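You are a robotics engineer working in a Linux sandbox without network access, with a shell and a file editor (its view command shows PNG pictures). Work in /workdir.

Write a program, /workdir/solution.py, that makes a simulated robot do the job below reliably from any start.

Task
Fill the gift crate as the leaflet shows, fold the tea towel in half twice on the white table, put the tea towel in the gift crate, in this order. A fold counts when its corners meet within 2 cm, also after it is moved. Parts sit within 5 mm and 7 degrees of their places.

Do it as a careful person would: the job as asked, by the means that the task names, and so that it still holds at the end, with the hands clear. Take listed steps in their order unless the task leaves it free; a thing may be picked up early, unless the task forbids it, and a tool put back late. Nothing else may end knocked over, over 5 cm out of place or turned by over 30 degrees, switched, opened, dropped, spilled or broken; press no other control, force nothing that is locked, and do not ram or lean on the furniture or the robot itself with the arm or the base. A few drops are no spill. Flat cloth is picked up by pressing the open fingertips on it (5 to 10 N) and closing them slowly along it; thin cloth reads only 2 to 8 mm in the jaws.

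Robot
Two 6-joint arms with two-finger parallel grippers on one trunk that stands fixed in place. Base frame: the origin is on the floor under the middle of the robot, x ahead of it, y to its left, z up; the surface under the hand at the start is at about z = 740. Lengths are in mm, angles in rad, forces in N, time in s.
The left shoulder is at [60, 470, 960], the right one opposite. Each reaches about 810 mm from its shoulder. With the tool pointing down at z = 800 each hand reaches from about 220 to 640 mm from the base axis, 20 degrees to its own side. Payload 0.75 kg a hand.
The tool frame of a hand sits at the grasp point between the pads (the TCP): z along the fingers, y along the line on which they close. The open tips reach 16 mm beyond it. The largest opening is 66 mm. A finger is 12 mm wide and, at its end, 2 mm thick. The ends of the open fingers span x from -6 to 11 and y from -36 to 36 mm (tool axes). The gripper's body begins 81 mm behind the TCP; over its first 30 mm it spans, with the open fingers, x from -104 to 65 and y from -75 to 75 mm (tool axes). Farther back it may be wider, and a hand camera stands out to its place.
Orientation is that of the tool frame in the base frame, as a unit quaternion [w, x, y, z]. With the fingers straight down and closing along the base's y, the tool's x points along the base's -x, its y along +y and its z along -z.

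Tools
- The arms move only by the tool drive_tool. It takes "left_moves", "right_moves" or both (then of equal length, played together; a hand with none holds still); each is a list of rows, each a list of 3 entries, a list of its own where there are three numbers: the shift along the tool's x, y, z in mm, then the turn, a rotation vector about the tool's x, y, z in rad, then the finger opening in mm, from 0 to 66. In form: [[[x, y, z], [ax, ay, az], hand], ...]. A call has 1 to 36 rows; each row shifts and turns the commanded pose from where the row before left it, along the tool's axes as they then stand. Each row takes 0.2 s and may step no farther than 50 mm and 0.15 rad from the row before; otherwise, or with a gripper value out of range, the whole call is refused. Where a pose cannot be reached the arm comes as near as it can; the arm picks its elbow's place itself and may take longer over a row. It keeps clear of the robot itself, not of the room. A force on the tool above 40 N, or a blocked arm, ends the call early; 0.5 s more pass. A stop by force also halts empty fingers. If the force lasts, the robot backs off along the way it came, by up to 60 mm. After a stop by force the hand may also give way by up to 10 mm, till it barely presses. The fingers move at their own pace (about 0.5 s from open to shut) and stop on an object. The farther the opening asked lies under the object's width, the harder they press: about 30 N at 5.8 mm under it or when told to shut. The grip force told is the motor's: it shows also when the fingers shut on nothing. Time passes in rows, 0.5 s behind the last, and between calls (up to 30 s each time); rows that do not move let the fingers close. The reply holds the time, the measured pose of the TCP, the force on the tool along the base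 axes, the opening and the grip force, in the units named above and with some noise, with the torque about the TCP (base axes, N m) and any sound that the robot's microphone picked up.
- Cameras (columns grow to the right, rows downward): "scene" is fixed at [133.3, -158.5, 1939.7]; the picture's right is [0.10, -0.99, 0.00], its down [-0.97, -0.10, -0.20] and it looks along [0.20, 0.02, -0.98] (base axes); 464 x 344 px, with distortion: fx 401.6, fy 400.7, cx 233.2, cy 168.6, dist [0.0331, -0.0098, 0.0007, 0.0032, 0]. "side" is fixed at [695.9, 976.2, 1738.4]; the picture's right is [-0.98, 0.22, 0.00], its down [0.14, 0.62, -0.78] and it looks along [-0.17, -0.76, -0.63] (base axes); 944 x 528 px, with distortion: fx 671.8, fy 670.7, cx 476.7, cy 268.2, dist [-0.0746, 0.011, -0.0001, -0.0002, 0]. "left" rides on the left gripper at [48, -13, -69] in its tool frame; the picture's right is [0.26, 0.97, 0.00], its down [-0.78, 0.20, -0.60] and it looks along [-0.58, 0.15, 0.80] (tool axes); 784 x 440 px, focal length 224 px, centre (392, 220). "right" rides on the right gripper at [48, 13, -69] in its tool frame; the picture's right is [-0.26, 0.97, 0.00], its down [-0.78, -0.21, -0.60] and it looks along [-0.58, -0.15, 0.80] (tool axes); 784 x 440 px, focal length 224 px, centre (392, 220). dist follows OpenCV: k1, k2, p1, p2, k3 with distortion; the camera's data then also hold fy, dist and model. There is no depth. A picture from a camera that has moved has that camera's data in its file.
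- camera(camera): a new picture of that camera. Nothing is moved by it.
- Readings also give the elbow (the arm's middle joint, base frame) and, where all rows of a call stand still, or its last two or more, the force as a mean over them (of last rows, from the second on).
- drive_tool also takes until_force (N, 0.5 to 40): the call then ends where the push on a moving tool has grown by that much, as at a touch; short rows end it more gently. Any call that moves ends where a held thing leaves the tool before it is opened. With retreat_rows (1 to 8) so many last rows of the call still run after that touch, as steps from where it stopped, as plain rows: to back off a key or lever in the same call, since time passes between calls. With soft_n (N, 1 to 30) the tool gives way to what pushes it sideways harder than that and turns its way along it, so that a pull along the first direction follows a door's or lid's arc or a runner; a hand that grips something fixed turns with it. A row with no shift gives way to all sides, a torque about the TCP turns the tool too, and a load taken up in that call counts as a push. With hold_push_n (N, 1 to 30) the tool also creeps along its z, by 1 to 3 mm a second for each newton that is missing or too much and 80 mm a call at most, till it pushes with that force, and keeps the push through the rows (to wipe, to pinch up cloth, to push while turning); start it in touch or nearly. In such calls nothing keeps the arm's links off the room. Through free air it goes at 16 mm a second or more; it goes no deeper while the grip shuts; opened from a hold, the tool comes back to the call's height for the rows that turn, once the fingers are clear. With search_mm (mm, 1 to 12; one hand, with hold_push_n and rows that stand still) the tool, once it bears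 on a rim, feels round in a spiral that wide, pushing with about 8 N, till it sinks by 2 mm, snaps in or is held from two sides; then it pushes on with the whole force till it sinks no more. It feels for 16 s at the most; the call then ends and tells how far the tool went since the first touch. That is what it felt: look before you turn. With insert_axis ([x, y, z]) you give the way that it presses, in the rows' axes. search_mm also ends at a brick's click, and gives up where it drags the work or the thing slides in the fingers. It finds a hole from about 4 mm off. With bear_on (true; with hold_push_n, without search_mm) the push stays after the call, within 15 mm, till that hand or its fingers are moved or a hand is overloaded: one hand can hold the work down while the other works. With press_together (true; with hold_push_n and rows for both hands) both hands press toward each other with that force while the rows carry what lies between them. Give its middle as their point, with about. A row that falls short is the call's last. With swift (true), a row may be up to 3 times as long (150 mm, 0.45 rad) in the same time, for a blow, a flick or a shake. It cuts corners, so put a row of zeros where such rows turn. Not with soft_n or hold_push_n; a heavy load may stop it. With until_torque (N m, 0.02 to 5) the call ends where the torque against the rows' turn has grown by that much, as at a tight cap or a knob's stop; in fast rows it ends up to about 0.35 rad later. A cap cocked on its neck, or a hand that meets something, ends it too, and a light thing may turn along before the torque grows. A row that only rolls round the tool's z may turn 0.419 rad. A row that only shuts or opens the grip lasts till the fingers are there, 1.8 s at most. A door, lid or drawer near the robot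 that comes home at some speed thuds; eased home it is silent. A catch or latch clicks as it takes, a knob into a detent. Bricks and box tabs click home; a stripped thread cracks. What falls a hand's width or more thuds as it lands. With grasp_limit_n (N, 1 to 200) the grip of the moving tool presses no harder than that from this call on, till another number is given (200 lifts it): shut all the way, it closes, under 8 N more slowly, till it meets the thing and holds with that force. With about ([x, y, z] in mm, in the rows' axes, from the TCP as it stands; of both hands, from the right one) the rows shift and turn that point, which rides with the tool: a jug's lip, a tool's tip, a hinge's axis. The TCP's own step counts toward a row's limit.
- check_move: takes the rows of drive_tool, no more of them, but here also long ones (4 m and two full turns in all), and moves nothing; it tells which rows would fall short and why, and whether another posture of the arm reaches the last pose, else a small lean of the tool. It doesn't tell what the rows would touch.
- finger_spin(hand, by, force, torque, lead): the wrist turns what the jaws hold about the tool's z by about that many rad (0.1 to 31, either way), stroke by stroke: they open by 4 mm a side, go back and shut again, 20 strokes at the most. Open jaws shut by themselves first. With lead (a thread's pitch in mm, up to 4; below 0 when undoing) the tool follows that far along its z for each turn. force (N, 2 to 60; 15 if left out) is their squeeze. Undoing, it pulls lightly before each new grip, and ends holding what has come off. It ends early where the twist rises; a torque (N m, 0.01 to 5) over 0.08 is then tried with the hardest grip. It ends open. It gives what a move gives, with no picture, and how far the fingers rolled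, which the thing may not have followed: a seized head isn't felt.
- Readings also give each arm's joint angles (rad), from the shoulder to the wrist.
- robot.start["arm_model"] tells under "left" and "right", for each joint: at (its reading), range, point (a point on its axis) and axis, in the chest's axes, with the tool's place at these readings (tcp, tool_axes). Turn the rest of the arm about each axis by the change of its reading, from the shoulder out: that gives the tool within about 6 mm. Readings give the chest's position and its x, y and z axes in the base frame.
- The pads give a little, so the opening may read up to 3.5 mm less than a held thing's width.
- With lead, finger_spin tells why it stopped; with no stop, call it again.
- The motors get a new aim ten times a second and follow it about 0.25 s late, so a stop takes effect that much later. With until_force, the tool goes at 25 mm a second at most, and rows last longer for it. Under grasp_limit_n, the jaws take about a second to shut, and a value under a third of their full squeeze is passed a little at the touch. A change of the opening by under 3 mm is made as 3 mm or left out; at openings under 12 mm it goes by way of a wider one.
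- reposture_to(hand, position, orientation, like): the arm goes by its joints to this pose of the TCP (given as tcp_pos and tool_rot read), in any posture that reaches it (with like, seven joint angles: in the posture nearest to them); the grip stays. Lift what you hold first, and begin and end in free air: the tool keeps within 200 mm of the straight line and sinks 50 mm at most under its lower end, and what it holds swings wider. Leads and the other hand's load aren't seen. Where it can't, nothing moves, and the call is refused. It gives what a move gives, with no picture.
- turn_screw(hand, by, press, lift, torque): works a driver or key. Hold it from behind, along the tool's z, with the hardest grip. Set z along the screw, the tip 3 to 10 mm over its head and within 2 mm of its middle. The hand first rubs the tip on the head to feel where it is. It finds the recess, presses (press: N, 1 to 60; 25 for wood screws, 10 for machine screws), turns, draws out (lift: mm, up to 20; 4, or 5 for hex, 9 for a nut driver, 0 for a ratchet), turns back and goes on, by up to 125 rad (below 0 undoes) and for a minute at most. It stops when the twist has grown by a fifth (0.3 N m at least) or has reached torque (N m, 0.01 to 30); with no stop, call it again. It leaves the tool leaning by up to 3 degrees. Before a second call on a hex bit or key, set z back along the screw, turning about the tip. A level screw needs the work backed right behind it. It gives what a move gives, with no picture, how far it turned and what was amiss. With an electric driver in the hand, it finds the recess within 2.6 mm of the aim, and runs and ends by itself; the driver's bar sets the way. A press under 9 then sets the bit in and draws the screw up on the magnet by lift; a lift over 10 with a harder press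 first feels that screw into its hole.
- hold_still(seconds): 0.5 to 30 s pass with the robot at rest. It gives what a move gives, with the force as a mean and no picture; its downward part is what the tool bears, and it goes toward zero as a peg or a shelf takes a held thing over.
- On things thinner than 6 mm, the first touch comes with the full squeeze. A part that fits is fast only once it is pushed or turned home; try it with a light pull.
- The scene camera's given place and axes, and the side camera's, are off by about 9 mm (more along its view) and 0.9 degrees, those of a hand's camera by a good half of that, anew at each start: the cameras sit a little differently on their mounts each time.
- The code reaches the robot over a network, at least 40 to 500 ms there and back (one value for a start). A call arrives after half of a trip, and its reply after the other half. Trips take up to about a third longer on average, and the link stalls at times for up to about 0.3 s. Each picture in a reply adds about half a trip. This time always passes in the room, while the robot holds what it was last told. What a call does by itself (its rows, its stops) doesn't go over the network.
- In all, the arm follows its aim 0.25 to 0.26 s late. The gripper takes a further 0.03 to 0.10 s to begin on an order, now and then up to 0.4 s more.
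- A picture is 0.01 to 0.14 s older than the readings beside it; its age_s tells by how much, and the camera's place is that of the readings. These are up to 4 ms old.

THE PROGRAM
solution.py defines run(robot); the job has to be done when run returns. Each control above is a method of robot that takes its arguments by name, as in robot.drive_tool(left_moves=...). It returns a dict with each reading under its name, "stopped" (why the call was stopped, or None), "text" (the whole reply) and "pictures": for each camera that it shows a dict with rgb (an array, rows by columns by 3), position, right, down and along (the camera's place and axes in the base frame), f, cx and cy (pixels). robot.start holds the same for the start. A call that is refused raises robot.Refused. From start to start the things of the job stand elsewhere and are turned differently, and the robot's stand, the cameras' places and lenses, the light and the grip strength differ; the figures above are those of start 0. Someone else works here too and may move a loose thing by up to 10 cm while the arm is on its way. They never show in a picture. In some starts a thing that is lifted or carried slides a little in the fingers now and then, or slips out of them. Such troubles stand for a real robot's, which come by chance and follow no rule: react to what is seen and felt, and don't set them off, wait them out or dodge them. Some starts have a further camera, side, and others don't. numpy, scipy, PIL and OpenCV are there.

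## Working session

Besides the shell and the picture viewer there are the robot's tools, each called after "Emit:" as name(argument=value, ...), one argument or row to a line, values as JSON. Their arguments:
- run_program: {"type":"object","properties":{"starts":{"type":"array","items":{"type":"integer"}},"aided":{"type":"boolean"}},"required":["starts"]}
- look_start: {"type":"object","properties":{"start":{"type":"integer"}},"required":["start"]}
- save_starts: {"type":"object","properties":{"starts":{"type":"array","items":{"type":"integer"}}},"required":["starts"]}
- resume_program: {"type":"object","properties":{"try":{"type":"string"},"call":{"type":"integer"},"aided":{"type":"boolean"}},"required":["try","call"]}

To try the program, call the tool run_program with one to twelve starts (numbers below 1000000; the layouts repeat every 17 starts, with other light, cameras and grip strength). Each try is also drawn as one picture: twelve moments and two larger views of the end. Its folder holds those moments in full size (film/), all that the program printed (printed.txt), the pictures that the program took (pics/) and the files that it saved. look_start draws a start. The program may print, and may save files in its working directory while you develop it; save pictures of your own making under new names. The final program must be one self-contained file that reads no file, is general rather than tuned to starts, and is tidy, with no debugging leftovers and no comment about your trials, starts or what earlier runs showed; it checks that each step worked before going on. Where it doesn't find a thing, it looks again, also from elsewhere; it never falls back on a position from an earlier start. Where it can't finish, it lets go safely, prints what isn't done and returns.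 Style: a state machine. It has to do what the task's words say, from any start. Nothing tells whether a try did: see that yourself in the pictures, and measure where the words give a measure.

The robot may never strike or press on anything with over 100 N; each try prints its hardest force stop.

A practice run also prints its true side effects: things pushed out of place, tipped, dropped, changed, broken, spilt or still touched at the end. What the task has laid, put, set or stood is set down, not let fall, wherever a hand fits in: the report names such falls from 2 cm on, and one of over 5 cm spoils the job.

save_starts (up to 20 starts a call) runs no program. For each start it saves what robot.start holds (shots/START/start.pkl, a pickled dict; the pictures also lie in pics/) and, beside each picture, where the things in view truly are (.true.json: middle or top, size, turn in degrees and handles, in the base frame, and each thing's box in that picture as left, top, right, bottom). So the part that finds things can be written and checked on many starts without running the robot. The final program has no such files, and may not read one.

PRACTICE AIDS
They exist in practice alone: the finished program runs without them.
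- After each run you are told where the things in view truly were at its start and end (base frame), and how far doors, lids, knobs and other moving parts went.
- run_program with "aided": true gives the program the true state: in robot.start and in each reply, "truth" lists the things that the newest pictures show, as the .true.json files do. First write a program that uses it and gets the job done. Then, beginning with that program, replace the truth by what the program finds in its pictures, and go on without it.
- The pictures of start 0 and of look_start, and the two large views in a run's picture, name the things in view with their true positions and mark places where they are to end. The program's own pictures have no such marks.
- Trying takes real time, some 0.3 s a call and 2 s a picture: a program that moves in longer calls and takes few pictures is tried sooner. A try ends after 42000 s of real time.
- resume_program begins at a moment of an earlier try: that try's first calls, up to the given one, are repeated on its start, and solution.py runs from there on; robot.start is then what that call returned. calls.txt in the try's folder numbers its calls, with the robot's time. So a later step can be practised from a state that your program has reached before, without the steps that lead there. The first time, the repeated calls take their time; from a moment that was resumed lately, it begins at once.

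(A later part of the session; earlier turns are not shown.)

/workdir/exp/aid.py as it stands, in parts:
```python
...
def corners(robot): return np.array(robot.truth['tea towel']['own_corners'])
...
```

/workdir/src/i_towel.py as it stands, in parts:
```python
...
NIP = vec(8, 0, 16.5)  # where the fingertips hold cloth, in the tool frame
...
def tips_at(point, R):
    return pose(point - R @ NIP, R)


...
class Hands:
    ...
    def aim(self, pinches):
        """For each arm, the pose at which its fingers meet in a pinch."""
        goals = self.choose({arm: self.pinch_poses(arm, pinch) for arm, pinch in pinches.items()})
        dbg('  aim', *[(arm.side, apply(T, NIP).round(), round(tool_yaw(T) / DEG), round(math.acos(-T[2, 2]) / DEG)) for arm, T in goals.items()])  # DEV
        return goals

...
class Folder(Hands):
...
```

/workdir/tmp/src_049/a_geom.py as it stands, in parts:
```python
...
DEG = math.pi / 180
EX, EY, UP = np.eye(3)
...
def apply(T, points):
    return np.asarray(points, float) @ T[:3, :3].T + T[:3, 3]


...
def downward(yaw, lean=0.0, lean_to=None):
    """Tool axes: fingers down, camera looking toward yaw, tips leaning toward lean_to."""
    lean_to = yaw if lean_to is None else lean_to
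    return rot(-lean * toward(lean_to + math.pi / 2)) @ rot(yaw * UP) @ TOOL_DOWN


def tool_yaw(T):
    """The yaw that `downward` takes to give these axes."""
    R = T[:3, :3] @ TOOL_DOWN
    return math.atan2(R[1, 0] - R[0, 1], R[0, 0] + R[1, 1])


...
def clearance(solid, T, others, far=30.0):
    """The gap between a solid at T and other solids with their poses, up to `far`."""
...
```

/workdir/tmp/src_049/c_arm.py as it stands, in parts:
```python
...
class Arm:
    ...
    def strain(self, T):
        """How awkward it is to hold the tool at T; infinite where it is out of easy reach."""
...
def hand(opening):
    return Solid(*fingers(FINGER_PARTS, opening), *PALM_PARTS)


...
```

```bash
cd /workdir; cat exp/r1.py exp/full.py exp/dev.py build.sh; cat tmp/fake.py
```

```text
import os
K = int((os.getcwd().split('start') + ['0'])[1] or 0)
CYCLE = [0]; CYCLES = 2
_unroll = Folder.unroll
def loose(self, pinches):
    "no pin: open, push the roll over, walk pats"
    bench = self.bench
    goals, ahead = self.aim(pinches), pinches[self.left].away
    self.play(*glide([Path(arm) for arm in goals], {arm: shifted(T, 6 * UP) for arm, T in goals.items()}, 8))
    bench.settle(*goals, tries=1); self.yaws = {}
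    [bench.look(arm) for arm in goals]; dbg('F2 set', *own(), stack())
    self.play(*(Path(a).open(30).by(13 * ahead, 7).by(24 * ahead + 14 * UP, 9).by(55 * UP, 20) for a in goals))
    bench.look(self.left); dbg('F2 opened', stack())
    self.pat({arm: [corner.tip + along * ahead + 25 * corner.inward for along in range(-75, -20, 10)] for arm, corner in zip(bench.arms, self.corners)})
    self.pat({arm: [corner.tip + along * ahead + 12 * corner.inward for along in (-40, -28, -16, -4)] for arm, corner in zip(bench.arms, self.corners)})
def variant():
    global FLAT_PINCHES, SLIT, BRUSH
    i = K + 5 * CYCLE[0]
    drop = (0, -0.4, -0.8)[i % 3]; FLAT_PINCHES = tuple(p._replace(drop=drop) for p in FLAT_PINCHES)
    SLIT, BRUSH = ((6, 2.5), (6, 5.0), (14, 2.5), (0, 0))[i % 4]
    Folder.unroll = _unroll if SLIT else loose
    dbg('VARIANT', drop, SLIT, BRUSH)
_take_folded, _make_room = Folder.take_folded, Job.make_room
def take_folded(self):
    CYCLE[0] += 1
    if CYCLE[0] < CYCLES: variant(); return State.LIFT_TOWEL
    return _take_folded(self)
def make_room(self): variant(); return _make_room(self)
Folder.take_folded, Job.make_room = take_folded, make_room

import os
DROP = {121: 'divider', 127: 'spoon', 131: 'dipper'}.get(int((os.getcwd().split('start') + ['0'])[1] or 0))
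_take = Packer.take
def take(self, part, arm, grip, T):
    global DROP
    _take(self, part, arm, grip, T)
    if part.name == DROP:
        DROP = None; b = self.bench
        b.move(Path(arm).by(vec(-30, -70 * arm.outward, 10))); b.move(Path(arm).open(30).wait(3).open(0).wait(1)); dbg('DROPPED')
Packer.take = take
_give_up = Job.give_up
def run(robot):
    def go():
        job = Job(robot)
        def give_up(reason):
            dbg('GIVE UP', reason)
            p = job.packer.part
            if p is None or job.state is State.SURVEY: return _give_up(job, reason)
            with contextlib.suppress(Trouble):
                if p.arm: job.packer.put_away(p)
            p.arm, p.packed, job.state = None, True, State.NEXT_PART; job.run()
        job.give_up = give_up
        job.run()
    guarded(go)

NAMES = {'red jar': 'rhubarb sauce jar', 'purple jar': 'chia jam jar', 'yellow jar': 'maple syrup jar', 'green jar': 'chutney jar', 'divider': 'crate divider', 'spoon': 'jam spoon', 'dipper': 'syrup dipper'}
def g6(g): return np.r_[g[:3], g[3:] / DEG].round(1)
def gs(g): return '%s/%d/w%d' % (apply(g.tool, TIP).round(), round(math.acos(-g.tool[2, 2]) / DEG), g.width)
def err(part, T):
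    t = LOG.truth.get(NAMES.get(part.name))
    if not t: return '--'
    return np.r_[apply(T, part.model.high * UP / 2) - t['centre'], wrap(heading(T[:3, 0]) / DEG - t['yaw'], 180) * (part.turns is TWOFOLD), math.acos(min(1, T[2, 2])) / DEG, t['tilt']].round(1)
def seat_err(part):
    t, c = LOG.truth.get(NAMES.get(part.name)), LOG.truth.get('gift crate')
    if not t: return '--'
    C = level(at_height(c['centre'], 740), c['yaw'] * DEG)
    return np.r_[apply(inv(C @ part.home), t['centre']) - part.model.high * UP / 2, wrap(t['yaw'] - c['yaw'], 180), t['tilt']].round(1)
def rel_err(b, part, T):
    t, c = LOG.truth.get(NAMES.get(part.name)), LOG.truth.get('gift crate')
    if not t: return '--'
    return (apply(inv(b.crate) @ T, part.model.high * UP / 2) - apply(inv(level(at_height(c['centre'], 740), c['yaw'] * DEG)), t['centre'])).round(1)
def own(): return np.array(LOG.truth['tea towel']['own_corners'])
def gaps(): C = own(); return [int(norm(C[i] - C[j])) for i, j in ((0, 3), (1, 2), (0, 1), (2, 3), (0, 2), (1, 3))]
def checkpoint(job):
    "save what is needed to resume"
    b = job.bench
    dbg('==', job.state.name)
    d = dict(state=job.state.name, err=[o.error for o in (b.scene, b.left, b.right)], seat=[a.seat for a in b.arms],
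             arm=[(a.command, a.opening, a.aim, a.trim, a.play) for a in b.arms], crate=b.crate if CRATE in b.marks else None,
             fix=list(b.fixtures.values()), crate_place=job.crate_place, heap=b.heap and b.heap.parts[0], edges=b.edges,
             parts=[dict(p.__dict__, model=None, grips=None, turns=None, arm=p.arm and p.arm.side, grip=p.grip and p.grips.index(p.grip)) for p in b.parts],
             part=job.packer.part and job.packer.part.name,
             folder={k: [tuple(c) for c in v] if k == 'corners' and v else v for k, v in job.folder.__dict__.items() if k not in ('bench', 'left', 'right', 'yaws', 'pinches')}, pinches={a.side: tuple(y) for a, y in job.folder.pinches.items()}, yaws={a.side: y for a, y in job.folder.yaws.items()})
    _cps[LOG.n] = d; _pk.dump(_cps, open('cp.pkl', 'wb'))
_cps = {}
def restore(robot, run, n):
    d = _pk.load(open('/workdir/runs/%s/cp.pkl' % run, 'rb'))[n]
    now = robot.start
    first = _pk.load(open('/workdir/shots/0/start.pkl', 'rb'))
    robot.start = first; job = Job(robot); b = job.bench; robot.start = dict(now, pictures=now.get('pictures') or {})
    b.survey = Survey()
    for o, e, s in zip((b.scene, b.left, b.right), d['err'], (SCENE_SPREAD, ARM_SPREAD, ARM_SPREAD)):
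        o.error = e; b.survey.register(o, s); b.survey.add([o], lambda x, e=e, s=s: (x - e) / s * 30)
    for a, s, c in zip(b.arms, d['seat'], d['arm']):
        a.read(now if 'left_tcp_pos' in now else robot.hold_still(seconds=0.5)); a.seat = s; a.command, a.opening, a.aim, a.trim, a.play = c
    b.marks[CRATE] = m = b.survey.landmark(d['crate']); b.survey.add([m], lambda e: e / vec(.5, .5, .003))
    b.fixtures = dict(zip((HOLDER, LEAFLET, BLOCK), d['fix'] + [d['parts'][-1]['pose']])); b.heap = None if d['heap'] is None else Solid(d['heap']); b.edges = d['edges']
    for p, q in zip(b.parts, d['parts']):
        p.__dict__.update({k: v for k, v in q.items() if k in ('pose', 'last', 'in_hand', 'packed', 'home')})
        p.arm = q['arm'] and getattr(b, q['arm']); p.grip = None if q['grip'] is None else p.grips[min(q['grip'], len(p.grips) - 1)]
        if p.name == d['part']: job.packer.part = p
    job.folder.__dict__.update(d['folder']); job.folder.yaws = {getattr(b, k): v for k, v in d['yaws'].items()}
    job.folder.corners = [Corner(*c) for c in d['folder'].get('corners') or []]
    job.folder.pinches = {getattr(b, k): Pinch(*v) for k, v in d.get('pinches', {}).items()}
    for (k, (T, w)), p in zip(sorted(d.get('grips', {}).items()), FLAT_PINCHES):
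        job.folder.pinches[getattr(b, k)] = p._replace(point=vec(1, 1, 0) * (6 + w / 2) - p.away * w / 2, opening=w)
    job.state = State[d['state']]; job.crate_place = d.get('crate_place')
    return job
def guarded(f):
    try: f()
    except Exception as e:
        import traceback; dbg(traceback.format_exc()); print(repr(e)[:200])
def auto_restore(robot):
    import glob
    now = robot.start
    for fn in sorted(glob.glob('/workdir/runs/0[2-9]*/cp.pkl')):
        try: cps = _pk.load(open(fn, 'rb'))
        except Exception: continue
        f = open(fn.replace('cp.pkl', 'log.pkl'), 'rb'); last = hit = None
        while True:
            try: n, name, kw, r, t = _pk.load(f)
            except Exception: break
            last = r if 'left_tcp_pos' in r else last
            if n in cps and abs(last['time_s'] - now.get('time_s', last['time_s'])) < 4:
                if 'left_tcp_pos' not in now: now = robot.start = robot.hold_still(seconds=0.5)
                if all(norm(np.subtract(last[k], now[k])) < 1.2 for k in ('left_tcp_pos', 'right_tcp_pos')):
                    hit = n
        if hit is not None: dbg('restored', fn, hit); job = restore(robot, fn.split('/')[-2], hit); job.bench.look(); return job
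FILM = 0
def film(f, paths):
    "play a pinch in pieces, with pictures"
    if FILM and len(paths[0].rows) > 9:
        for k in (-5, -2):
            heads = []
            for p in paths: h = copy.copy(p); h.rows, p.rows = p.rows[:k], p.rows[k:]; heads.append(h)
            f.play(*heads); [f.bench.look(p.arm) for p in paths]; dbg('   film', *[(p.arm.width, tips(p.arm).round(1), round(p.arm.force[2])) for p in paths], *own())
def side_view():
    with contextlib.suppress(Exception): LOG.camera(camera='side')
def more(*a): pass
def portrait(f, four):
    "close pictures of the stacked corners"
    b = f.bench
    if not hasattr(LOG, 'n'): return
    C = own(); middle = np.mean(LOG.truth['tea towel']['corners'], 0)
    with contextlib.suppress(Trouble):
        arm = b.right if middle[1] < -60 else b.left
        b.peek(arm, at_height(middle, 745), 270, 0, -0.1)
        if four:
            b.peek(arm, C.mean(0), 150, 0, 0); b.peek(arm, C.mean(0), 170, -0.9 * arm.outward, 0.5); b.peek(arm, C.mean(0), 170, 0.9 * arm.outward, 0.5)
        b.move(b.aside(arm))
    dbg('  portrait')
ORDER = [None]
def stack():
    "F1: top minus bottom corner at (left, right); later: L2, L3, L4 minus L1, and the largest gap"
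    C = own()
    if len(C) < 4: return ''
    D = np.linalg.norm(C[:, None] - C[None], axis=-1)
    if ORDER[0] is None: return gaps()
    l1, l2, l3, l4 = ORDER[0]; r = lambda v: tuple(int(round(x)) for x in v)
    if D[l1, l4] > 100: return 'left %s right %s' % (r(C[l2] - C[l1]), r(C[l3] - C[l4]))
    return 'L2 %s L3 %s L4 %s max %d' % (r(C[l2] - C[l1]), r(C[l3] - C[l1]), r(C[l4] - C[l1]), D.max())
_first_fold = Folder.first_fold
def first_fold(self):
    C = own()
    if len(C) == 4:
        o = np.argsort(C[:, 2]); low, high = sorted(o[:2], key=lambda i: -C[i, 1]), sorted(o[2:], key=lambda i: -C[i, 1])
        ORDER[0] = low[0], high[0], high[1], low[1]; dbg('F1 order', *ORDER[0])
    return _first_fold(self)
Folder.first_fold = first_fold
#!/bin/bash
# build.sh -> final solution (drops lines marked "# DEV"); build.sh exp/a.py ... -> dev build with logger
cd /workdir
if [ $# -eq 0 ]; then cat src/*.py | grep -v '# DEV$' > solution.py; else cat src/*.py exp/dev.py "$@" exp/logger.py > solution.py; fi
python3 -c "import solution"
"dry run of the whole job against a kinematic stand-in (no pictures): tests planning and code paths"
exec(open('exp/v2.py').read()); exec(open('exp/dev.py').read())
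import time,traceback,sys
LAY=pickle.load(open('tmp/lay.pkl','rb'));LF=pickle.load(open('tmp/leaf.pkl','rb'))
LF[1]=dict(centre=(779,146,873),yaw=-90);LF[10]=dict(centre=(737,65,873),yaw=-87)
V='-v' in sys.argv
def dbg(*a):
    if a[0]=='TROUBLE': print('   ',[(x.name,x.lineno) for x in traceback.extract_tb(a[2].__traceback__)][1:4])
    if V or a[0] in ('TROUBLE','trail','site','set aside','slide','block to','unreachable','HIT','  scoop'): print('  ',*a)
def checkpoint(j): dbg('==',j.state.name)
gaps=seat_err=stack=lambda *a:0
class F: pass
class RB:
    Refused=type("R",(Exception,),{})
    truth={}
    def camera(s,camera): pass
import os
if os.environ.get('EXP'): exec(open(os.environ['EXP']).read())
def go(s):
    global LOG,own
    LOG=r=RB();r.start,th=load(0);job=Job(r);b=job.bench;l=LAY[s];th=load(s)[1];r.truth={'tea towel':0};r.rows=0
    def run(*paths,**o):
        n=max((len(p.rows) for p in paths),default=0);r.rows+=n+4;worst=99
        for i in range(n):
            for p in paths:
                if not p.rows: continue
                a=p.arm;old=a.command;a.command,a.opening,a.aim,a.trim,a.play=p.rows[min(i,len(p.rows)-1)];a.joints=a.aim;a.reading=a.links(a.aim)[2]
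                g=gap(old,a.command);assert norm(g[:3])<150 and norm(g[3:])<.45,g
                a.width=max(a.opening,r.w.get(a,8 if job.state.name in('MAKE_ROOM','RETURN_CRATE') else 2))
                c=clearance(hand(round(a.width)),a.pose,b.things(job.packer.part)+[(hand(round(b.other(a).width)),b.other(a).pose),(ROOM,pose(-12*UP))],5)
                worst=min(worst,c)
                if c<0 and V: print('     hit',a.side,i,n,round(c),a.pose[:3,3].round(),[k for k,o in enumerate(b.things(job.packer.part)+[(hand(round(b.other(a).width)),b.other(a).pose)]) if clearance(hand(round(a.width)),a.pose,[o],5)<0])
        if worst<-3.5: dbg('HIT',job.state.name,round(worst),job.packer.part and job.packer.part.name)
    r.w={};b.run=run
    def look(arm=None,alone=False):
        v=F();v.arm=arm;v.hidden=0;v.cover=lambda *a:0;return v
    b.look=look;b.check_load=b.look_at_crate=b.follow_crate=lambda *a:None
    ci=job.packer.close_in
    def close_in(arm,part,grip,*a): r.w[arm]=grip.width;return ci(arm,part,grip,*a)
    job.packer.close_in=close_in;job.packer.sight=lambda arm,part,belief:belief
    pd=job.packer.put_down
    def put_down(*a): pd(*a);r.w={}
    job.packer.put_down=put_down
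    def cp(*a): r.w={};return True
    job.packer.seated=cp
    b.marks[CRATE]=b.survey.landmark(l['C']);t=LF[s];b.fixtures={HOLDER:l['H'],LEAFLET:level(at_height(t['centre'],740),(t['yaw']+90)*DEG)@pose((-96,0,0)),BLOCK:l['B']}
    t=th['white table_top']['top'];b.edges=(t[0]-310,t[1]+445);c=np.array(th['tea towel']['corners']);c[:,2]=740;b.heap=Solid(np.vstack([c,(c+c.mean(0))/2+55*UP]))
    for p in b.parts: p.pose=l['B']@IN_BLOCK if p.name=='divider' else l['H']@IN_HOLDER[p.name] if p.name in IN_HOLDER else l[p.name]
    f=job.folder
    def patch(v):
        n=job.state.name;S=f.site
        if n=='LIFT_TOWEL': return np.vstack([c,c*.9+.1*c.mean(0)])
        if n=='TAKE_EDGE': return np.array([S+(5,35,0),S+(5,140,0)])
        if n=='SECOND_FOLD' and f.yaws: X=tips(b.left)[0]+210;return np.array([(X,S[1],740),(X,S[1]+100,740)])
        if n=='SPREAD': return np.array([S+(5,0,0),S+(5,100,0)])
        if n=='STOW': return np.array([k.tip+75*EX for k in f.corners])
        return np.array([k.tip+d*EX for k in f.corners for d in (0,210 if n=='FIRST_FOLD' else 150)])
    f.patch=patch;b.towel_points=lambda v,area=None,*a,**k:np.zeros((1,3)) if area is None else np.tile(np.r_[np.mean(area,0),745],(400,1))
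    def own(): return np.zeros((1,3))
    f.corner_in=lambda v,e,r=0:(e,True)
    f.lowest_in=lambda a,g:((a.pose@a.seat)[:3,3],tips(b.other(a))+(30,-20,-(380+10*(s%8))))
    job.state=State.NEXT_PART
    if '-t' in sys.argv:
        for p in b.parts: p.packed=True
    if '-l' in sys.argv:
        rng=np.random.default_rng(s);np0=job.packer.next_part;job.make_room=lambda:State.DONE
        def nxt():
            st=np0();p=job.packer.part
            while p is not None:
                T=level((rng.uniform(290,620),rng.uniform(-450,-0) if 'jar' in p.name else rng.uniform(-300,330),740),rng.uniform(0,6.28))@p.model.lying
                if at_floor(b.free_space(b.things(p)+[(b.heap,pose())]),apply(T,p.model.points)).min()>3: p.pose=T;print('  >',p.name,apply(T,p.model.high*UP/2)[:2].round(),round(heading(T[:3,2])/DEG),round(time.time()-t0));break
            return st
        job.packer.next_part=nxt
        def resc(): p=job.packer.part;p.arm=None;p.packed=True;r.w={};job.mishaps.clear();[setattr(a,'width',66) for a in b.arms];return State.NEXT_PART
        job.packer.rescue_part=resc
    b.park();t0=time.time()
    try: job.run()
    except Exception: print(traceback.format_exc(limit=-3))
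    print(s,job.state.name,'sim',r.rows//5,'cpu',round(time.time()-t0),flush=True)
for s in [int(a) for a in sys.argv[1:] if a[0]!='-'] or range(17): go(s)
```

```bash
cd /workdir; cat src/c_arm.py | sed -n 1,215p
```

```text
# --------------------------------------------------------------------------
# The arms: kinematics, shape, and the error between reading and true pose
# --------------------------------------------------------------------------

OPEN = 66.0
TIP = vec(3, 0, 16)  # middle of the fingertips in the tool frame
FLANGE = np.array([[0.0, 0, 1], [0, 1, 0], [-1, 0, 0]])

# One finger in the tool frame, y counted from its pad: straight edges and convex parts.
FINGER_EDGES = [((-2.1, 0.33, 14.7), (-23.6, 6.3, -44.7)), ((7.0, 0.1, 17.95), (-0.2, 0.0, 17.7)),
                ((14.9, 14.75, -12.0), (8.9, 2.35, 17.2)), ((8.0, 2.2, -21.9), (11.3, 4.2, -39.6)),
                ((11.5, 5.9, -50.95), (2.0, 6.2, -50.75))]
FINGER_PARTS = [
    [(8, 0, 18), (-1, 0, 18), (9, 2, 17), (-1, 2, 17), (15, 15, -12), (-12, 15, -12),
     (19, 4, -37), (20, 24, -37), (-26, 7, -50), (-26, 25, -50)],
    [(x, y, z) for x, z in ((20, -36), (28, -44), (30, -50), (19, -80), (-26, -50), (-26, -80)) for y in (5, 27)]]
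# The rest of the hand: rail, housing, camera and wrist.
PALM_PARTS = [box((-32, -75, -111), (24, 75, -81)),
              [(x, y, z) for x, z in ((-104, -97), (-114, -119), (-68, -138), (-32, -134), (-32, -108))
               for y in (-25, 25)],
              box((24, -22, -92), (65, 22, -68)), box((-38, -38, -220), (38, 38, -111))]

# Joint zeros, place and tilt of the arm's foot, and the camera's seat: how far each may be off.
ARM_SPREAD = np.r_[vec(0.8, 0.7, 0.7, 2.5, 1.8, 2.5) * DEG, 7, 7, 7, vec(0.15, 0.15) * DEG,
                   3.5, 3.5, 3.5, vec(0.35, 0.35, 0.35) * DEG]
# How far each joint trails its command, and what a stretched arm adds to that.
FRICTION = vec(2.4, 4.0, 6.6, 3.0, 4.0, 1.8) / 1000
STRETCH_FRICTION = vec(0, 9.7, 0, 0, 0, 0) / 1000
STRETCH_SAG = vec(0, 17, 11, 0, 0, 0) / 1000


class Arm:
    def __init__(self, side, start):
        model = start["arm_model"][side]
        self.side = side
        self.outward = 1 if side == "left" else -1
        self.signs = vec(-self.outward, 1, 1, -self.outward, 1, -self.outward)
        points = np.array(model["point"])
        self.shoulder = points[1] + start["chest position"]
        self.upper, self.fore = norm(points[3] - points[1]), norm(points[5] - points[3])
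        self.length = norm(model["tcp"] - points[5])
        self.limits = np.delete(np.array(model["range"]), 2, 0)
        at = np.delete(model["at"], 2) * self.signs
        elbow = points[3] - points[1]
        self.crook = math.atan2(elbow @ toward(at[0]), elbow[2]) - at[1]
        self.error = np.zeros(len(ARM_SPREAD))
        self.read(start)
        self.seat = inv(self.reading) @ camera_pose(start["pictures"][side])
        self.opening = min(self.width, OPEN)
        self.rest()

    def rest(self):
        """Take it that the arm is told to stay where it is."""
        self.command, self.aim = self.reading, self.solve(self.reading)
        self.trim, self.play = np.zeros(6), np.zeros(6)

    def read(self, reply):
        w, x, y, z = reply[self.side + "_tool_rot"]
        self.reading = pose(reply[self.side + "_tcp_pos"], Rotation.from_quat([x, y, z, w]).as_matrix())
        self.joints = np.delete(reply[self.side + "_joint angles"], 2) * self.signs
        self.force = np.array(reply[self.side + "_force"])
        self.width, self.grasp = reply[self.side + "_width"], reply[self.side + "_grasp_force"]

    def links(self, q):
        """Elbow, wrist and tool pose for joint angles."""
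        R = rot(q[0] * UP)
        elbow = self.shoulder + R @ rot((q[1] + self.crook) * EY)[:, 2] * self.upper
        R = R @ rot((q[1] + q[2] - math.pi / 2) * EY)
        wrist = elbow + R[:, 0] * self.fore
        R = R @ rot(q[3] * EX) @ rot(q[4] * EY)
        return elbow, wrist, pose(wrist + R[:, 0] * self.length, R @ rot(q[5] * EX) @ FLANGE)

    def solve(self, T):
        """Joint angles for a tool pose as it is read, or for the nearest one in reach."""
        w = T[:3, 3] - T[:3, 2] * self.length - self.shoulder
        d, rise = min(max(norm(w), 100), self.upper + self.fore - 1), math.asin(w[2] / norm(w))
        lift = rise + math.acos((self.upper ** 2 + d * d - self.fore ** 2) / (2 * self.upper * d))
        pitch = math.acos((self.fore ** 2 + d * d - self.upper ** 2) / (2 * self.fore * d)) - rise
        M = (rot(heading(w) * UP) @ rot(pitch * EY)).T @ T[:3, :3] @ FLANGE.T
        return vec(heading(w), math.pi / 2 - lift - self.crook, pitch + lift + self.crook,
                   math.atan2(M[1, 0], -M[2, 0]), math.acos(min(1, M[0, 0])), math.atan2(M[0, 1], M[0, 2]))

    def foot(self, error):
        return pose(self.shoulder) @ twist(np.r_[error[6:11], 0]) @ pose(-self.shoulder)

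    def deviation(self, q, error):
        """The motion that takes the pose read at these joint angles to the true one."""
        return self.foot(error) @ self.links(q + error[:6])[2] @ inv(self.links(q)[2])

    def joints_for(self, T):
        """The joint readings with which the tool is truly at T."""
        return self.solve(inv(self.foot(self.error)) @ T) - self.error[:6]

    def pose_at(self, q):
        return self.foot(self.error) @ self.links(q + self.error[:6])[2]

    def strain(self, T):
        """How awkward it is to hold the tool at T; infinite where it is out of easy reach."""
        spare = self.upper + self.fore - norm(T[:3, 3] - T[:3, 2] * self.length - self.shoulder - self.error[6:9])
        if not 8 < spare < 470:
            return math.inf
        q = self.joints_for(T)
        if q[4] < 0.22 or (q < self.limits[:, 0] + 0.04).any() or (q > self.limits[:, 1] - 0.04).any():
            return math.inf
        return 3 * ramp(spare, 90, 8) ** 2 + 2 * ramp(q[4], 0.7, 0.22) ** 2 + (q[3] / 2) ** 2 + (q[5] / 3) ** 4

    def between(self, A, B, step, eased=False):
        """Poses after A up to B, about `step` mm apart, with the joints turning evenly and no hump on the way."""
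        q0, q1 = self.joints_for(A), self.joints_for(B)

        def at(s):
            T = self.pose_at(q0 + (q1 - q0) * s)
            return shifted(T, (A[2, 3] + (B[2, 3] - A[2, 3]) * s - T[2, 3]) * UP)
        track = [at(s) for s in np.linspace(0, 1, 7)]
        effort = 6 * max(max(norm(g[:3]), 300 * norm(g[3:])) for g in map(gap, track, track[1:]))
        pace = np.ones(math.ceil(effort / step + 0.01))
        pace = np.r_[0.4, pace, 0.4] if eased else pace
        return [at(s) for s in pace.cumsum() / pace.sum()]

    @property
    def pose(self):
        return self.deviation(self.joints, self.error) @ self.reading

    @property
    def goal(self):
        """The true pose that the arm was last sent to."""
        return self.pose_at(self.aim)

    @property
    def camera(self):
        return nudged(self.seat, self.error[11:])

    def parts(self):
        """Convex parts of the whole arm as it stands."""
        elbow, wrist, _ = self.links(self.joints)
        cube, T = box((-36,) * 3, (36,) * 3), self.pose
        return ([apply(T, part) for part in fingers(FINGER_PARTS, self.width) + PALM_PARTS]
                + [np.vstack([elbow + cube, end + cube]) for end in (wrist, self.shoulder)])


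def fingers(shapes, width):
    """Shapes of one finger, placed for both fingers at an opening."""
    return [(np.array(shape) + EY * width / 2) * (1, side, 1) for side in (-1, 1) for shape in shapes]


@functools.lru_cache(None)
def hand(opening):
    return Solid(*fingers(FINGER_PARTS, opening), *PALM_PARTS)


class Path:
    """Rows for one arm, given as true poses. Each joint is led by as much as its friction holds it back."""

    def __init__(self, arm):
        self.arm, self.rows = arm, []
        self.end, self.opening = arm.goal, arm.opening
        self.trim, self.play, self.wanted = arm.trim, arm.play, arm.aim + arm.trim

    def add(self, T):
        arm = self.arm
        aim = arm.joints_for(T)
        self.play = np.clip(self.play + (aim + self.trim - self.wanted) / 0.0008, -1, 1)
        self.end, self.wanted = T, aim + self.trim
        stretch = norm((T[:3, 3] - 100 * T[:3, 2] - arm.shoulder)[:2]) / 500
        lead = self.play * (FRICTION + stretch * STRETCH_FRICTION) - stretch * STRETCH_SAG
        self.rows.append((arm.links(self.wanted + lead)[2], self.opening, aim, self.trim, self.play))
        return self

    def correct(self, gain=1.0, height=True):
        """Make up for what the arm stands off its goal; with height false, only sideways."""
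        arm = self.arm
        goal = arm.goal if height else pose(at_height(arm.goal[:3, 3], arm.pose[2, 3]), arm.goal[:3, :3])
        self.trim = np.clip(self.trim + gain * (arm.joints_for(goal) - arm.joints_for(arm.pose)), -0.05, 0.05)
        return self

    def open(self, opening):
        """Set the opening for the rows that follow."""
        self.opening = float(np.clip(opening, 0, OPEN))
        return self

    def wait(self, rows):
        for _ in range(rows):
            self.add(self.end)
        return self

    def line(self, T, step=40.0, rows=None):
        """Straight to T, at most `step` mm a row. A correction fades on the way."""
        first, way = self.end, gap(self.end, T)
        rows = rows or math.ceil(max(norm(way[:3]) / step, norm(way[3:]) / min(0.13, step / 150), 1))
        for i in range(rows):
            self.trim = self.trim * (1 - 0.8 * ramp(norm(way[:3]), 70, 130)) ** (1 / rows)
            self.add(nudged(first, way * (i + 1) / rows))
        return self

    def glide(self, T, point, rows):
        """To T with a point of the tool going straight, and the joints turning about evenly."""
        q0, q1, begin, end = *map(self.arm.joints_for, (self.end, T)), apply(self.end, point), apply(T, point)
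        for s in np.arange(1, rows + 1) / rows:
            turned = self.arm.pose_at(q0 + (q1 - q0) * s)
            self.trim = self.trim * (1 - 0.8 * ramp(norm(end - begin), 70, 130)) ** (1 / rows)
            self.add(shifted(turned, begin + (end - begin) * s - apply(turned, point)))
        return self

    def by(self, d, step=40.0):
        return self.line(shifted(self.end, d), step)

    def swing(self, T, step=100.0):
        """To T with all joints turning evenly."""
        track, trim = self.arm.between(self.end, T, step, eased=True), self.trim
        for i, place in enumerate(track, 1):
            self.trim = trim * (1 - i / len(track))
            self.add(place)
        return self
```

```bash
cd /workdir; cat src/d_rig.py; sed -n 1,120p src/e_models.py
```

```text
# --------------------------------------------------------------------------
# Calibration while working: every sighting of a standing thing ties the cameras together
# --------------------------------------------------------------------------

SCENE_SPREAD = np.r_[6, 6, 10, vec(0.6, 0.6, 0.6) * DEG]
SIGHTING_NOISE = np.r_[0.6, 0.6, 0.6, vec(0.15, 0.15, 0.15) * DEG]


class Unknown:
    def __init__(self, size):
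        self.error = np.zeros(size)


class Landmark(Unknown):
    """A thing that stands level and still."""

    def __init__(self, place, yaw):
        super().__init__(3)
        self.first, self.turn = level(place, yaw), pose()

    def placed(self, error):
        return nudged(self.first, vec(error[0], error[1], 0, 0, 0, error[2]))

    @property
    def pose(self):
        return self.placed(self.error) @ self.turn


class Survey:
    """Least squares over the `error` of all that is registered."""

    def __init__(self):
        self.slots, self.spread, self.facts = {}, np.zeros(0), []

    def register(self, owner, spread):
        self.slots[owner] = np.arange(len(spread)) + len(self.spread)
        self.spread = np.r_[self.spread, spread]
        return owner

    def landmark(self, T, z=TABLE):
        return self.register(Landmark(at_height(T[:3, 3], z), heading(T[:3, 0])), (60, 60, 0.3))

    def add(self, owners, residual):
        """Add a fact: residual(*errors of the owners) should be zero, with unit variance."""
        self.facts.append({"owners": owners, "residual": residual, "at": None})
        for _ in range(3):
            self.solve()

    def linearise(self, fact, index, x):
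        cuts = np.cumsum([len(owner.error) for owner in fact["owners"]])[:-1]
        values = [fact["residual"](*np.split(y * self.spread[index], cuts))
                  for y in np.vstack([x, x + 1e-3 * np.eye(len(x))])]
        fact.update(at=x, value=values[0], slope=(np.array(values[1:]) - values[0]).T / 1e-3)

    def solve(self):
        x = np.concatenate([owner.error for owner in self.slots]) / self.spread
        normal, pull = np.eye(len(x)), -x
        for fact in self.facts:
            index = np.concatenate([self.slots[owner] for owner in fact["owners"]])
            fresh = fact["at"] is None
            if fresh or abs(x[index] - fact["at"]).max() > 0.4:
                self.linearise(fact, index, x[index])
            miss = fact["value"] + fact["slope"] @ (x[index] - fact["at"])
            weight = 0.1 if fresh else 1 / (1 + miss @ miss / 25)
            normal[np.ix_(index, index)] += weight * fact["slope"].T @ fact["slope"]
            pull[index] -= weight * fact["slope"].T @ miss
        x = (x + np.linalg.solve(normal, pull)) * self.spread
        for owner, index in self.slots.items():
            owner.error = x[index]


def whitener(info, vague, noise):
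    """The matrix that scales a miss to unit variance; the rows of `noise` are further errors of a fit."""
    covariance = np.linalg.inv(info + np.diag(vague ** -2.0)) + noise.T @ noise
    return np.linalg.inv(np.linalg.cholesky(covariance))


# --------------------------------------------------------------------------
# The robot: moving and looking in true coordinates
# --------------------------------------------------------------------------

class Trouble(Exception):
    """A step did not work."""


class Rig:
    def __init__(self, robot):
        self.robot = robot
        self.survey, self.tints = Survey(), collections.defaultdict(list)
        self.left, self.right = self.arms = [Arm(side, robot.start) for side in ("left", "right")]
        self.scene = self.survey.register(Unknown(6), SCENE_SPREAD)
        for arm in self.arms:
            self.survey.register(arm, ARM_SPREAD)
            self.anchor(arm)
            self.seat_camera(self.view(arm, robot.start["pictures"][arm.side]), 1.0)

    def anchor(self, arm):
        """The fingertips lie within some millimetres of where they are read."""
        q, tip = arm.joints, arm.reading[:3, 3]
        self.survey.add([arm], lambda error: (apply(arm.deviation(q, error), tip) - tip) / 5)

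    def seat_camera(self, view, scale=0.3):
        """Learn from the fingers in a picture how the hand's camera sits."""
        arm = view.arm
        seat = arm.camera
        outline = np.concatenate([pieces(a, b, 5) for a, b in FINGER_EDGES])
        one, other = fingers([outline], arm.width)
        edges = np.concatenate([one, other[:, ::-1]])
        fit = EdgeFit(View(view.picture, seat), lambda x: apply(seat @ inv(nudged(seat, x)), edges),
                      LIGHTER, ARM_SPREAD[11:] * scale, contrast=0.1)
        if fit.share > 0.5:
            found = nudged(seat, fit.x)
            scaled = whitener(3 * fit.info, 10 * ARM_SPREAD[11:], np.diag(0.03 * ARM_SPREAD[11:]))
            self.survey.add([arm], lambda error: scaled @ gap(found, nudged(arm.seat, error[11:])))

    def view(self, arm, picture, alone=False):
        view = View(picture, tints=self.tints[arm])
        told = view.T
        view.arm, view.picture = arm, picture
        if arm is None:
            view.owner, view.placed = self.scene, lambda error: nudged(told, error)
        else:
            q, reading = arm.joints, told @ inv(arm.seat)
            view.owner = arm
            view.placed = lambda error: arm.deviation(q, error) @ reading @ nudged(arm.seat, error[11:])
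            arm.reading = reading
        view.T = view.placed(view.owner.error)
        for other in [arm] if alone else self.arms:
            view.hidden |= view.cover(other.parts()[:4 if other is arm else None], 1 if arm is None else 2)
        return view

    def look(self, arm=None, alone=False):
        """A new picture from an arm's camera, or from the scene camera; `alone` if the other arm hides nothing."""
        name = "scene" if arm is None else arm.side
        return self.view(arm, self.robot.camera(camera=name)["pictures"][name], alone)

    def sighted(self, view, mark, fit):
        """Tell the survey that a rigid fit in this view shows the landmark."""
        blur = np.r_[(fit.pose[:3, 3] - view.eye) * 0.8 / fit.size, 0, 0, 0]
        scaled = whitener(fit.info, np.r_[50, 50, 50, 0.3, 0.3, 0.3], np.vstack([np.diag(SIGHTING_NOISE), blur]))
        quarters = round(heading((inv(mark.first) @ fit.pose)[:3, 0]) / (math.pi / 2))
        before, after = inv(fit.pivot) @ view.T, level((0, 0, 0), quarters * math.pi / 2) @ inv(fit.pose) @ fit.pivot
        placed = view.placed

        def residual(camera_error, mark_error):
            return scaled @ gap(np.eye(4), before @ inv(placed(camera_error)) @ mark.placed(mark_error) @ after)
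        self.survey.add([view.owner, mark], residual)
        corrected = view.placed(view.owner.error)
        fit.pose, view.T = corrected @ inv(view.T) @ fit.pose, corrected

    def run(self, *paths, **options):
        """Play paths together. Returns None, or why they were stopped; the paths then keep the rows that are left."""
        paths = [path for path in paths if path.rows]
        total = max((len(path.rows) for path in paths), default=0)
        for first in range(0, total, 36):
            moves, swift, states = {}, False, {}
            for path in paths:
                rows = [path.rows[min(i, len(path.rows) - 1)] for i in range(first, min(first + 36, total))]
                steps = [inv(before) @ row[0] for before, row in zip([path.arm.command] + [row[0] for row in rows], rows)]
                steps = [(step[:3, 3], rotvec(step[:3, :3])) for step in steps]
                swift |= any(norm(shift) > 49.9 or norm(turn) > 0.149 for shift, turn in steps)
                moves[path.arm.side + "_moves"] = [[np.round(shift, 4).tolist(), np.round(turn, 6).tolist(), row[1]]
                                                   for (shift, turn), row in zip(steps, rows)]
                states[path.arm] = rows[-1]
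            reply = self.robot.drive_tool(**moves, **options, **({"swift": True} if swift else {}))
            for arm, state in states.items():
                arm.command, arm.opening, arm.aim, arm.trim, arm.play = state
            for arm in self.arms:
                arm.read(reply)
            if reply["stopped"]:
                dbg('STOP', reply["stopped"])  # DEV
                row = re.search(r"row (\d+)", reply["stopped"])
                for path in paths:
                    path.arm.rest()
                    path.rows = path.rows[first + (int(row[1]) - 1 if row else 36):] or path.rows[-1:]
                return reply["stopped"]
            if "out of reach" in reply["text"]:
                dbg('STOP', re.search(".*out of reach.*", reply["text"])[0])  # DEV
                for path in paths:
                    path.arm.rest()
                    with contextlib.suppress(self.robot.Refused):
                        self.align(path.arm)
                if any(norm(gap(path.end, path.arm.pose)[:3]) > 20 for path in paths):
                    return "it is out of reach"
        return None

    def align(self, arm):
        """Send the arm to where it is by an absolute pose, so that its commanded pose is known."""
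        x, y, z, w = Rotation.from_matrix(arm.reading[:3, :3]).as_quat()
        like = np.insert(arm.joints * arm.signs, 2, 0)
        reply = self.robot.reposture_to(hand=arm.side, position=arm.reading[:3, 3].tolist(),
                                        orientation=[w, x, y, z], like=like.tolist())
        arm.rest()
        arm.read(reply)

    def settle(self, *arms, within=1.5, tries=2):
        """Make up for sag and friction until the arms stand at their goals."""
        for _ in range(tries):
            dbg('   off', *[g6(gap(arm.goal, arm.pose)) for arm in arms])  # DEV
            astray = [arm for arm in arms if norm(gap(arm.pose, arm.goal) * (1, 1, 0.5, 50, 50, 100)) > within]
            if not astray:
                return
            self.move(*(Path(arm).correct().wait(1) for arm in astray))

    def move(self, *paths, **options):
        stopped = self.run(*paths, **options)
        if stopped:
            raise Trouble(stopped)


# --------------------------------------------------------------------------
# The rigid things of the job: their shapes, and finding them in a picture
# --------------------------------------------------------------------------

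DRIFT = np.r_[0.7, 0.7, 0.7, vec(0.2, 0.2, 0.2) * DEG]  # how far two views of a still thing may disagree


class Belief:
    """A pose, with the spread of its error in the frame `pivot`."""

    def __init__(self, T, shift, turn, pivot=None):
        self.pose, self.pivot = T, pose(T[:3, 3]) if pivot is None else pivot
        self.root = np.diag(np.r_[np.ones(3) * shift, np.ones(3) * turn])


class Model(Solid):
    """A thing that is known by its outline. Its frame lies in the middle of its foot.

    `tones` tells for each part how it stands out from what is behind it (None: only when it lies).
    """

    def __init__(self, colour, parts, tones, members=None):
        super().__init__(*parts)
        self.colour, self.tones, self.members = colour, tones, members or [self]
        self.shown = [i for i, tone in enumerate(tones) if tone is not None]
        # On its side, with its top to the right, in a level frame under its middle.
        self.lying = pose(self.high[1] * UP, rot(math.pi / 2 * EX)) @ pose(-self.high[2] / 2 * UP)

    def outline(self, view, T):
        """Edges that should show with the thing at T, and their tones."""
        edges, tones, shown = [], [], self.shown if T[2, 2] > 0.7 else range(len(self.parts))
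        length = max(3.5, 7 * norm(T[:3, 3] - view.eye) / view.focal[0])
        for i in shown:
            rim = np.concatenate([pieces(a, b, length) for a, b in self.silhouette(i, apply(inv(T), view.eye))])
            rest = view.cover([apply(T, self.parts[j]) for j in shown if j != i])
            edges.append(rim[sample(rest, view.project(apply(T, rim.mean(1)))) == 0])
            tones += [self.tones[i] if i in self.shown else ANY] * len(edges[-1])
        return np.concatenate(edges), np.reshape(tones, (-1, 3))

    def fit(self, view, guess, shift, turn, pivot=None):
        return self.refit(view, Belief(guess, shift, turn, pivot))

    def refit(self, view, belief, crate=None):
        """Fit the pose in all six ways. The result can serve as the belief for a further view.

        At the `crate`, its walls hide some edges, and what lies behind the others may be light or dark.
        """
        edges, tones = self.outline(view, belief.pose)
        if crate is not None:
            seen = ~behind_boxes(apply(inv(crate), view.eye), apply(inv(crate) @ belief.pose, edges.mean(1)), CRATE.boxes)
            edges, tones = edges[seen], tones[seen] if self.colour in LID_TONES else ANY
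        pivot, root = belief.pivot, belief.root
        inside = inv(pivot) @ belief.pose
        fit = EdgeFit(view, lambda u: apply(pivot @ twist(root @ u) @ inside, edges), tones, np.ones(6))
        fit.root = np.linalg.cholesky(root @ np.linalg.inv(np.eye(6) + fit.info / 6) @ root.T + np.diag(DRIFT ** 2))
        fit.x, fit.info = root @ fit.x, np.linalg.inv(root).T @ fit.info @ np.linalg.inv(root)
        fit.pose, fit.pivot, fit.size = pivot @ twist(fit.x) @ inside, pivot, (self.high - self.low).max()
        fit.model = self
        fit.merit = fit.score * min(1, 0.3 + self.filled(view, fit.pose)) if fit.share else 0.0
        return fit

    def filled(self, view, T):
        """How much of the thing's place in the picture has its colour."""
        if self.colour is None:
            return 1.0
        plain = [apply(T, part) for part, tone in zip(self.parts, self.tones) if tone is None and T[2, 2] < 0.7]
        inside = view.cover([apply(T, self.parts[i]) for i in self.shown]) > view.hidden | view.cover(plain)
        return float(view.likeness(self.colour, inside).sum() / (inside.sum() + 3))


def sweep(view, image, probes, low, high, yaws, count, cell=4.0):
    """Level poses in an area at which the image is higher at each probe's first point than at its second."""
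    border = math.ceil(np.hypot(probes[..., 0], probes[..., 1]).max() / cell) + 1
    layers = {z: view.read(image, floor_plan(vec(*low) - border * cell, vec(*high) + border * cell, cell, TABLE + z))
              for z in np.unique(probes[..., 2])}

    def around(point):
        i, j = np.round(point[:2] / cell).astype(int)
        return layers[point[2]][border + i:i - border, border + j:j - border]
    scores = np.array([sum(np.fmax(np.minimum(around(a) - around(b), 1), 0)
                           for a, b in np.dstack([apply(level((0, 0, 0), yaw), probes)[..., :2], probes[..., 2]]))
                       for yaw in yaws])
    peaks = np.argwhere((scores == ndimage.maximum_filter(scores, 9)) & (scores > 0.2 * len(probes)))
    found = []
    for k, i, j in peaks[np.argsort(-scores[tuple(peaks.T)])][:300]:
        T = level((low[0] + i * cell, low[1] + j * cell, TABLE), yaws[k])
        if len(found) < count and all(norm(gap(T, other) * (1, 1, 1, 60, 60, 60)) > 20 for other in found):
            found.append(T)
    return found


def rectangle(lo, hi, z):
    """The four sides of a level rectangle, anticlockwise."""
    c = [(lo[0], lo[1], z), (hi[0], lo[1], z), (hi[0], hi[1], z), (lo[0], hi[1], z)]
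    return list(zip(c, c[1:] + c[:1]))


class Crate(Model):
    """The crate's y axis points toward the bays of the jars."""

    OUTER, INNER, RIM, FLOOR, SLOT, SOCKET_TOP = 133.0, 125.0, 40.0, 6.0, 68.0, 34.0
    SOCKETS = {"spoon": (-108, 86.5), "dipper": (-108, 115.5)}
    BAYS = {"red": (-67.75, 99), "purple": (-13.25, 99), "yellow": (41.25, 99), "green": (96.2, 99)}

    def __init__(self):
        o, i = self.OUTER, self.INNER
        self.edges, self.edge_tones = np.zeros((0, 2, 3)), np.zeros((0, 3))
        self.lines(rectangle((-o, -o), (o, o), self.RIM), 22, ANY)
        self.lines(rectangle((-o, -o), (o, o), 1), 44, ANY)
        self.lines(rectangle((-i, -i), (i, i), self.RIM), 21, DARKER)
        self.walls = len(self.edges)
        self.boxes = [((-o, -o, 0), (o, -i, self.RIM)), ((-o, i, 0), (o, o, self.RIM)),
                      ((-o, -o, 0), (-i, o, self.RIM)), ((i, -o, 0), (o, o, self.RIM))]
        for x in -95 + 54.5 * np.arange(4):
            self.boxes.append(((x - 1.6, 75, 0), (x + 1.6, i, 28)))
            self.lines(rectangle(*self.boxes[-1], 28)[1::2], 17, LIGHTER)
        for x, y in itertools.product((-i, i - 7), (self.SLOT - 8.5, self.SLOT + 3.5)):
            self.boxes.append(((x, y, 0), (x + 7, y + 5, 38)))
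```

```bash
cd /workdir; cat > exp/t1.py <<'E'
_u = Folder.unroll
def unroll(self, pinches):
    bench, left, right = self.bench, self.left, self.right
    goals, ahead = self.aim(pinches), pinches[left].away
    tip, inward = self.corners[0].tip, np.cross(ahead, UP)
    print('goal left', tips_of(goals[left]), round(tool_yaw(goals[left])/DEG), goals[left][:3,2].round(2), 'tip', tip.round(), ahead.round(2), inward.round(2))
    for back, inw in ((125,45),(125,70),(120,100),(100,110),(70,110),(40,110)):
        P = tip - back*ahead + inw*inward + 4*UP
        offers = []
        for yaw, lean, to in itertools.product(np.arange(-3,5)*math.pi/4, np.arange(0,1.2,.15), np.arange(0,6.28,.4)):
            T = tips_at(P, downward(yaw, lean, to)); s = right.strain(T)
            if s < 9: offers.append((s, T, yaw, lean, to))
        ok = [(s+2*l, T, y, l, to) for s,T,y,l,to in offers if clearance(hand(0), T, [(hand(6), goals[left])]) > 24]
        ok.sort(key=lambda o:o[0])
        print(back, inw, len(offers), len(ok), [(round(o[0],1), round(o[2]/DEG), round(o[3]/DEG), round(o[4]/DEG)) for o in ok[:4]])
    raise SystemExit
def tips_of(T): return apply(T, NIP).round()
Folder.unroll = unroll
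E
EXP=exp/t1.py python3 tmp/fake.py -t 6 2>&1 | tail -12; grep -n "def downward" -A14 src/a_geom.py; grep -n "def clearance" -A25 src/*.py | head -50
```

```text
   site [310.  20. 740.] 292.55130680806974 -200.36534668857013
goal left [440.  98. 744.] -79 [ 0.07 -0.35 -0.94] tip [480. 126. 740.] [1. 0. 0.] [ 0. -1.  0.]
125 45 253 59 [(np.float64(2.0), 0, 43, 23), (np.float64(2.2), 90, 52, 23), (np.float64(2.2), 135, 52, 23), (np.float64(2.3), 180, 52, 23)]
125 70 343 109 [(np.float64(1.9), 135, 43, 23), (np.float64(1.9), 180, 43, 23), (np.float64(1.9), -90, 43, 115), (np.float64(2.1), -135, 43, 23)]
120 100 544 152 [(np.float64(1.1), 180, 26, 23), (np.float64(1.3), -90, 26, 92), (np.float64(1.5), 90, 34, 23), (np.float64(1.5), -90, 34, 115)]
100 110 532 130 [(np.float64(1.0), -90, 17, 69), (np.float64(1.2), -90, 26, 92), (np.float64(1.4), -45, 34, 115), (np.float64(1.5), -90, 34, 115)]
70 110 409 108 [(np.float64(1.4), -45, 34, 92), (np.float64(1.6), -90, 34, 92), (np.float64(1.9), -90, 34, 115), (np.float64(1.9), 0, 43, 92)]
40 110 299 82 [(np.float64(1.5), -45, 34, 92), (np.float64(1.5), -90, 34, 92), (np.float64(1.8), 0, 43, 92), (np.float64(1.8), -45, 43, 92)]
106:def downward(yaw, lean=0.0, lean_to=None):
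107-    """Tool axes: fingers down, camera looking toward yaw, tips leaning toward lean_to."""
108-    lean_to = yaw if lean_to is None else lean_to
109-    return rot(-lean * toward(lean_to + math.pi / 2)) @ rot(yaw * UP) @ TOOL_DOWN
110-
111-
112-def tool_yaw(T):
113-    """The yaw that `downward` takes to give these axes."""
114-    R = T[:3, :3] @ TOOL_DOWN
115-    return math.atan2(R[1, 0] - R[0, 1], R[0, 0] + R[1, 1])
116-
117-
118-def box(lo, hi):
119-    return np.array(list(itertools.product(*zip(lo, hi))), float)
120-
src/a_geom.py:171:def clearance(solid, T, others, far=30.0):
src/a_geom.py-172-    """The gap between a solid at T and other solids with their poses, up to `far`."""
src/a_geom.py-173-    for other, place in others:
src/a_geom.py-174-        relative = inv(place) @ T
src/a_geom.py-175-        points = apply(relative, solid.points)
src/a_geom.py-176-        if (points.min(0) < other.high + abs(far)).all() and (points.max(0) > other.low - abs(far)).all():
src/a_geom.py-177-            far = solid.distance(apply(inv(relative), other.points), other.distance(points, far))
src/a_geom.py-178-    return far
```

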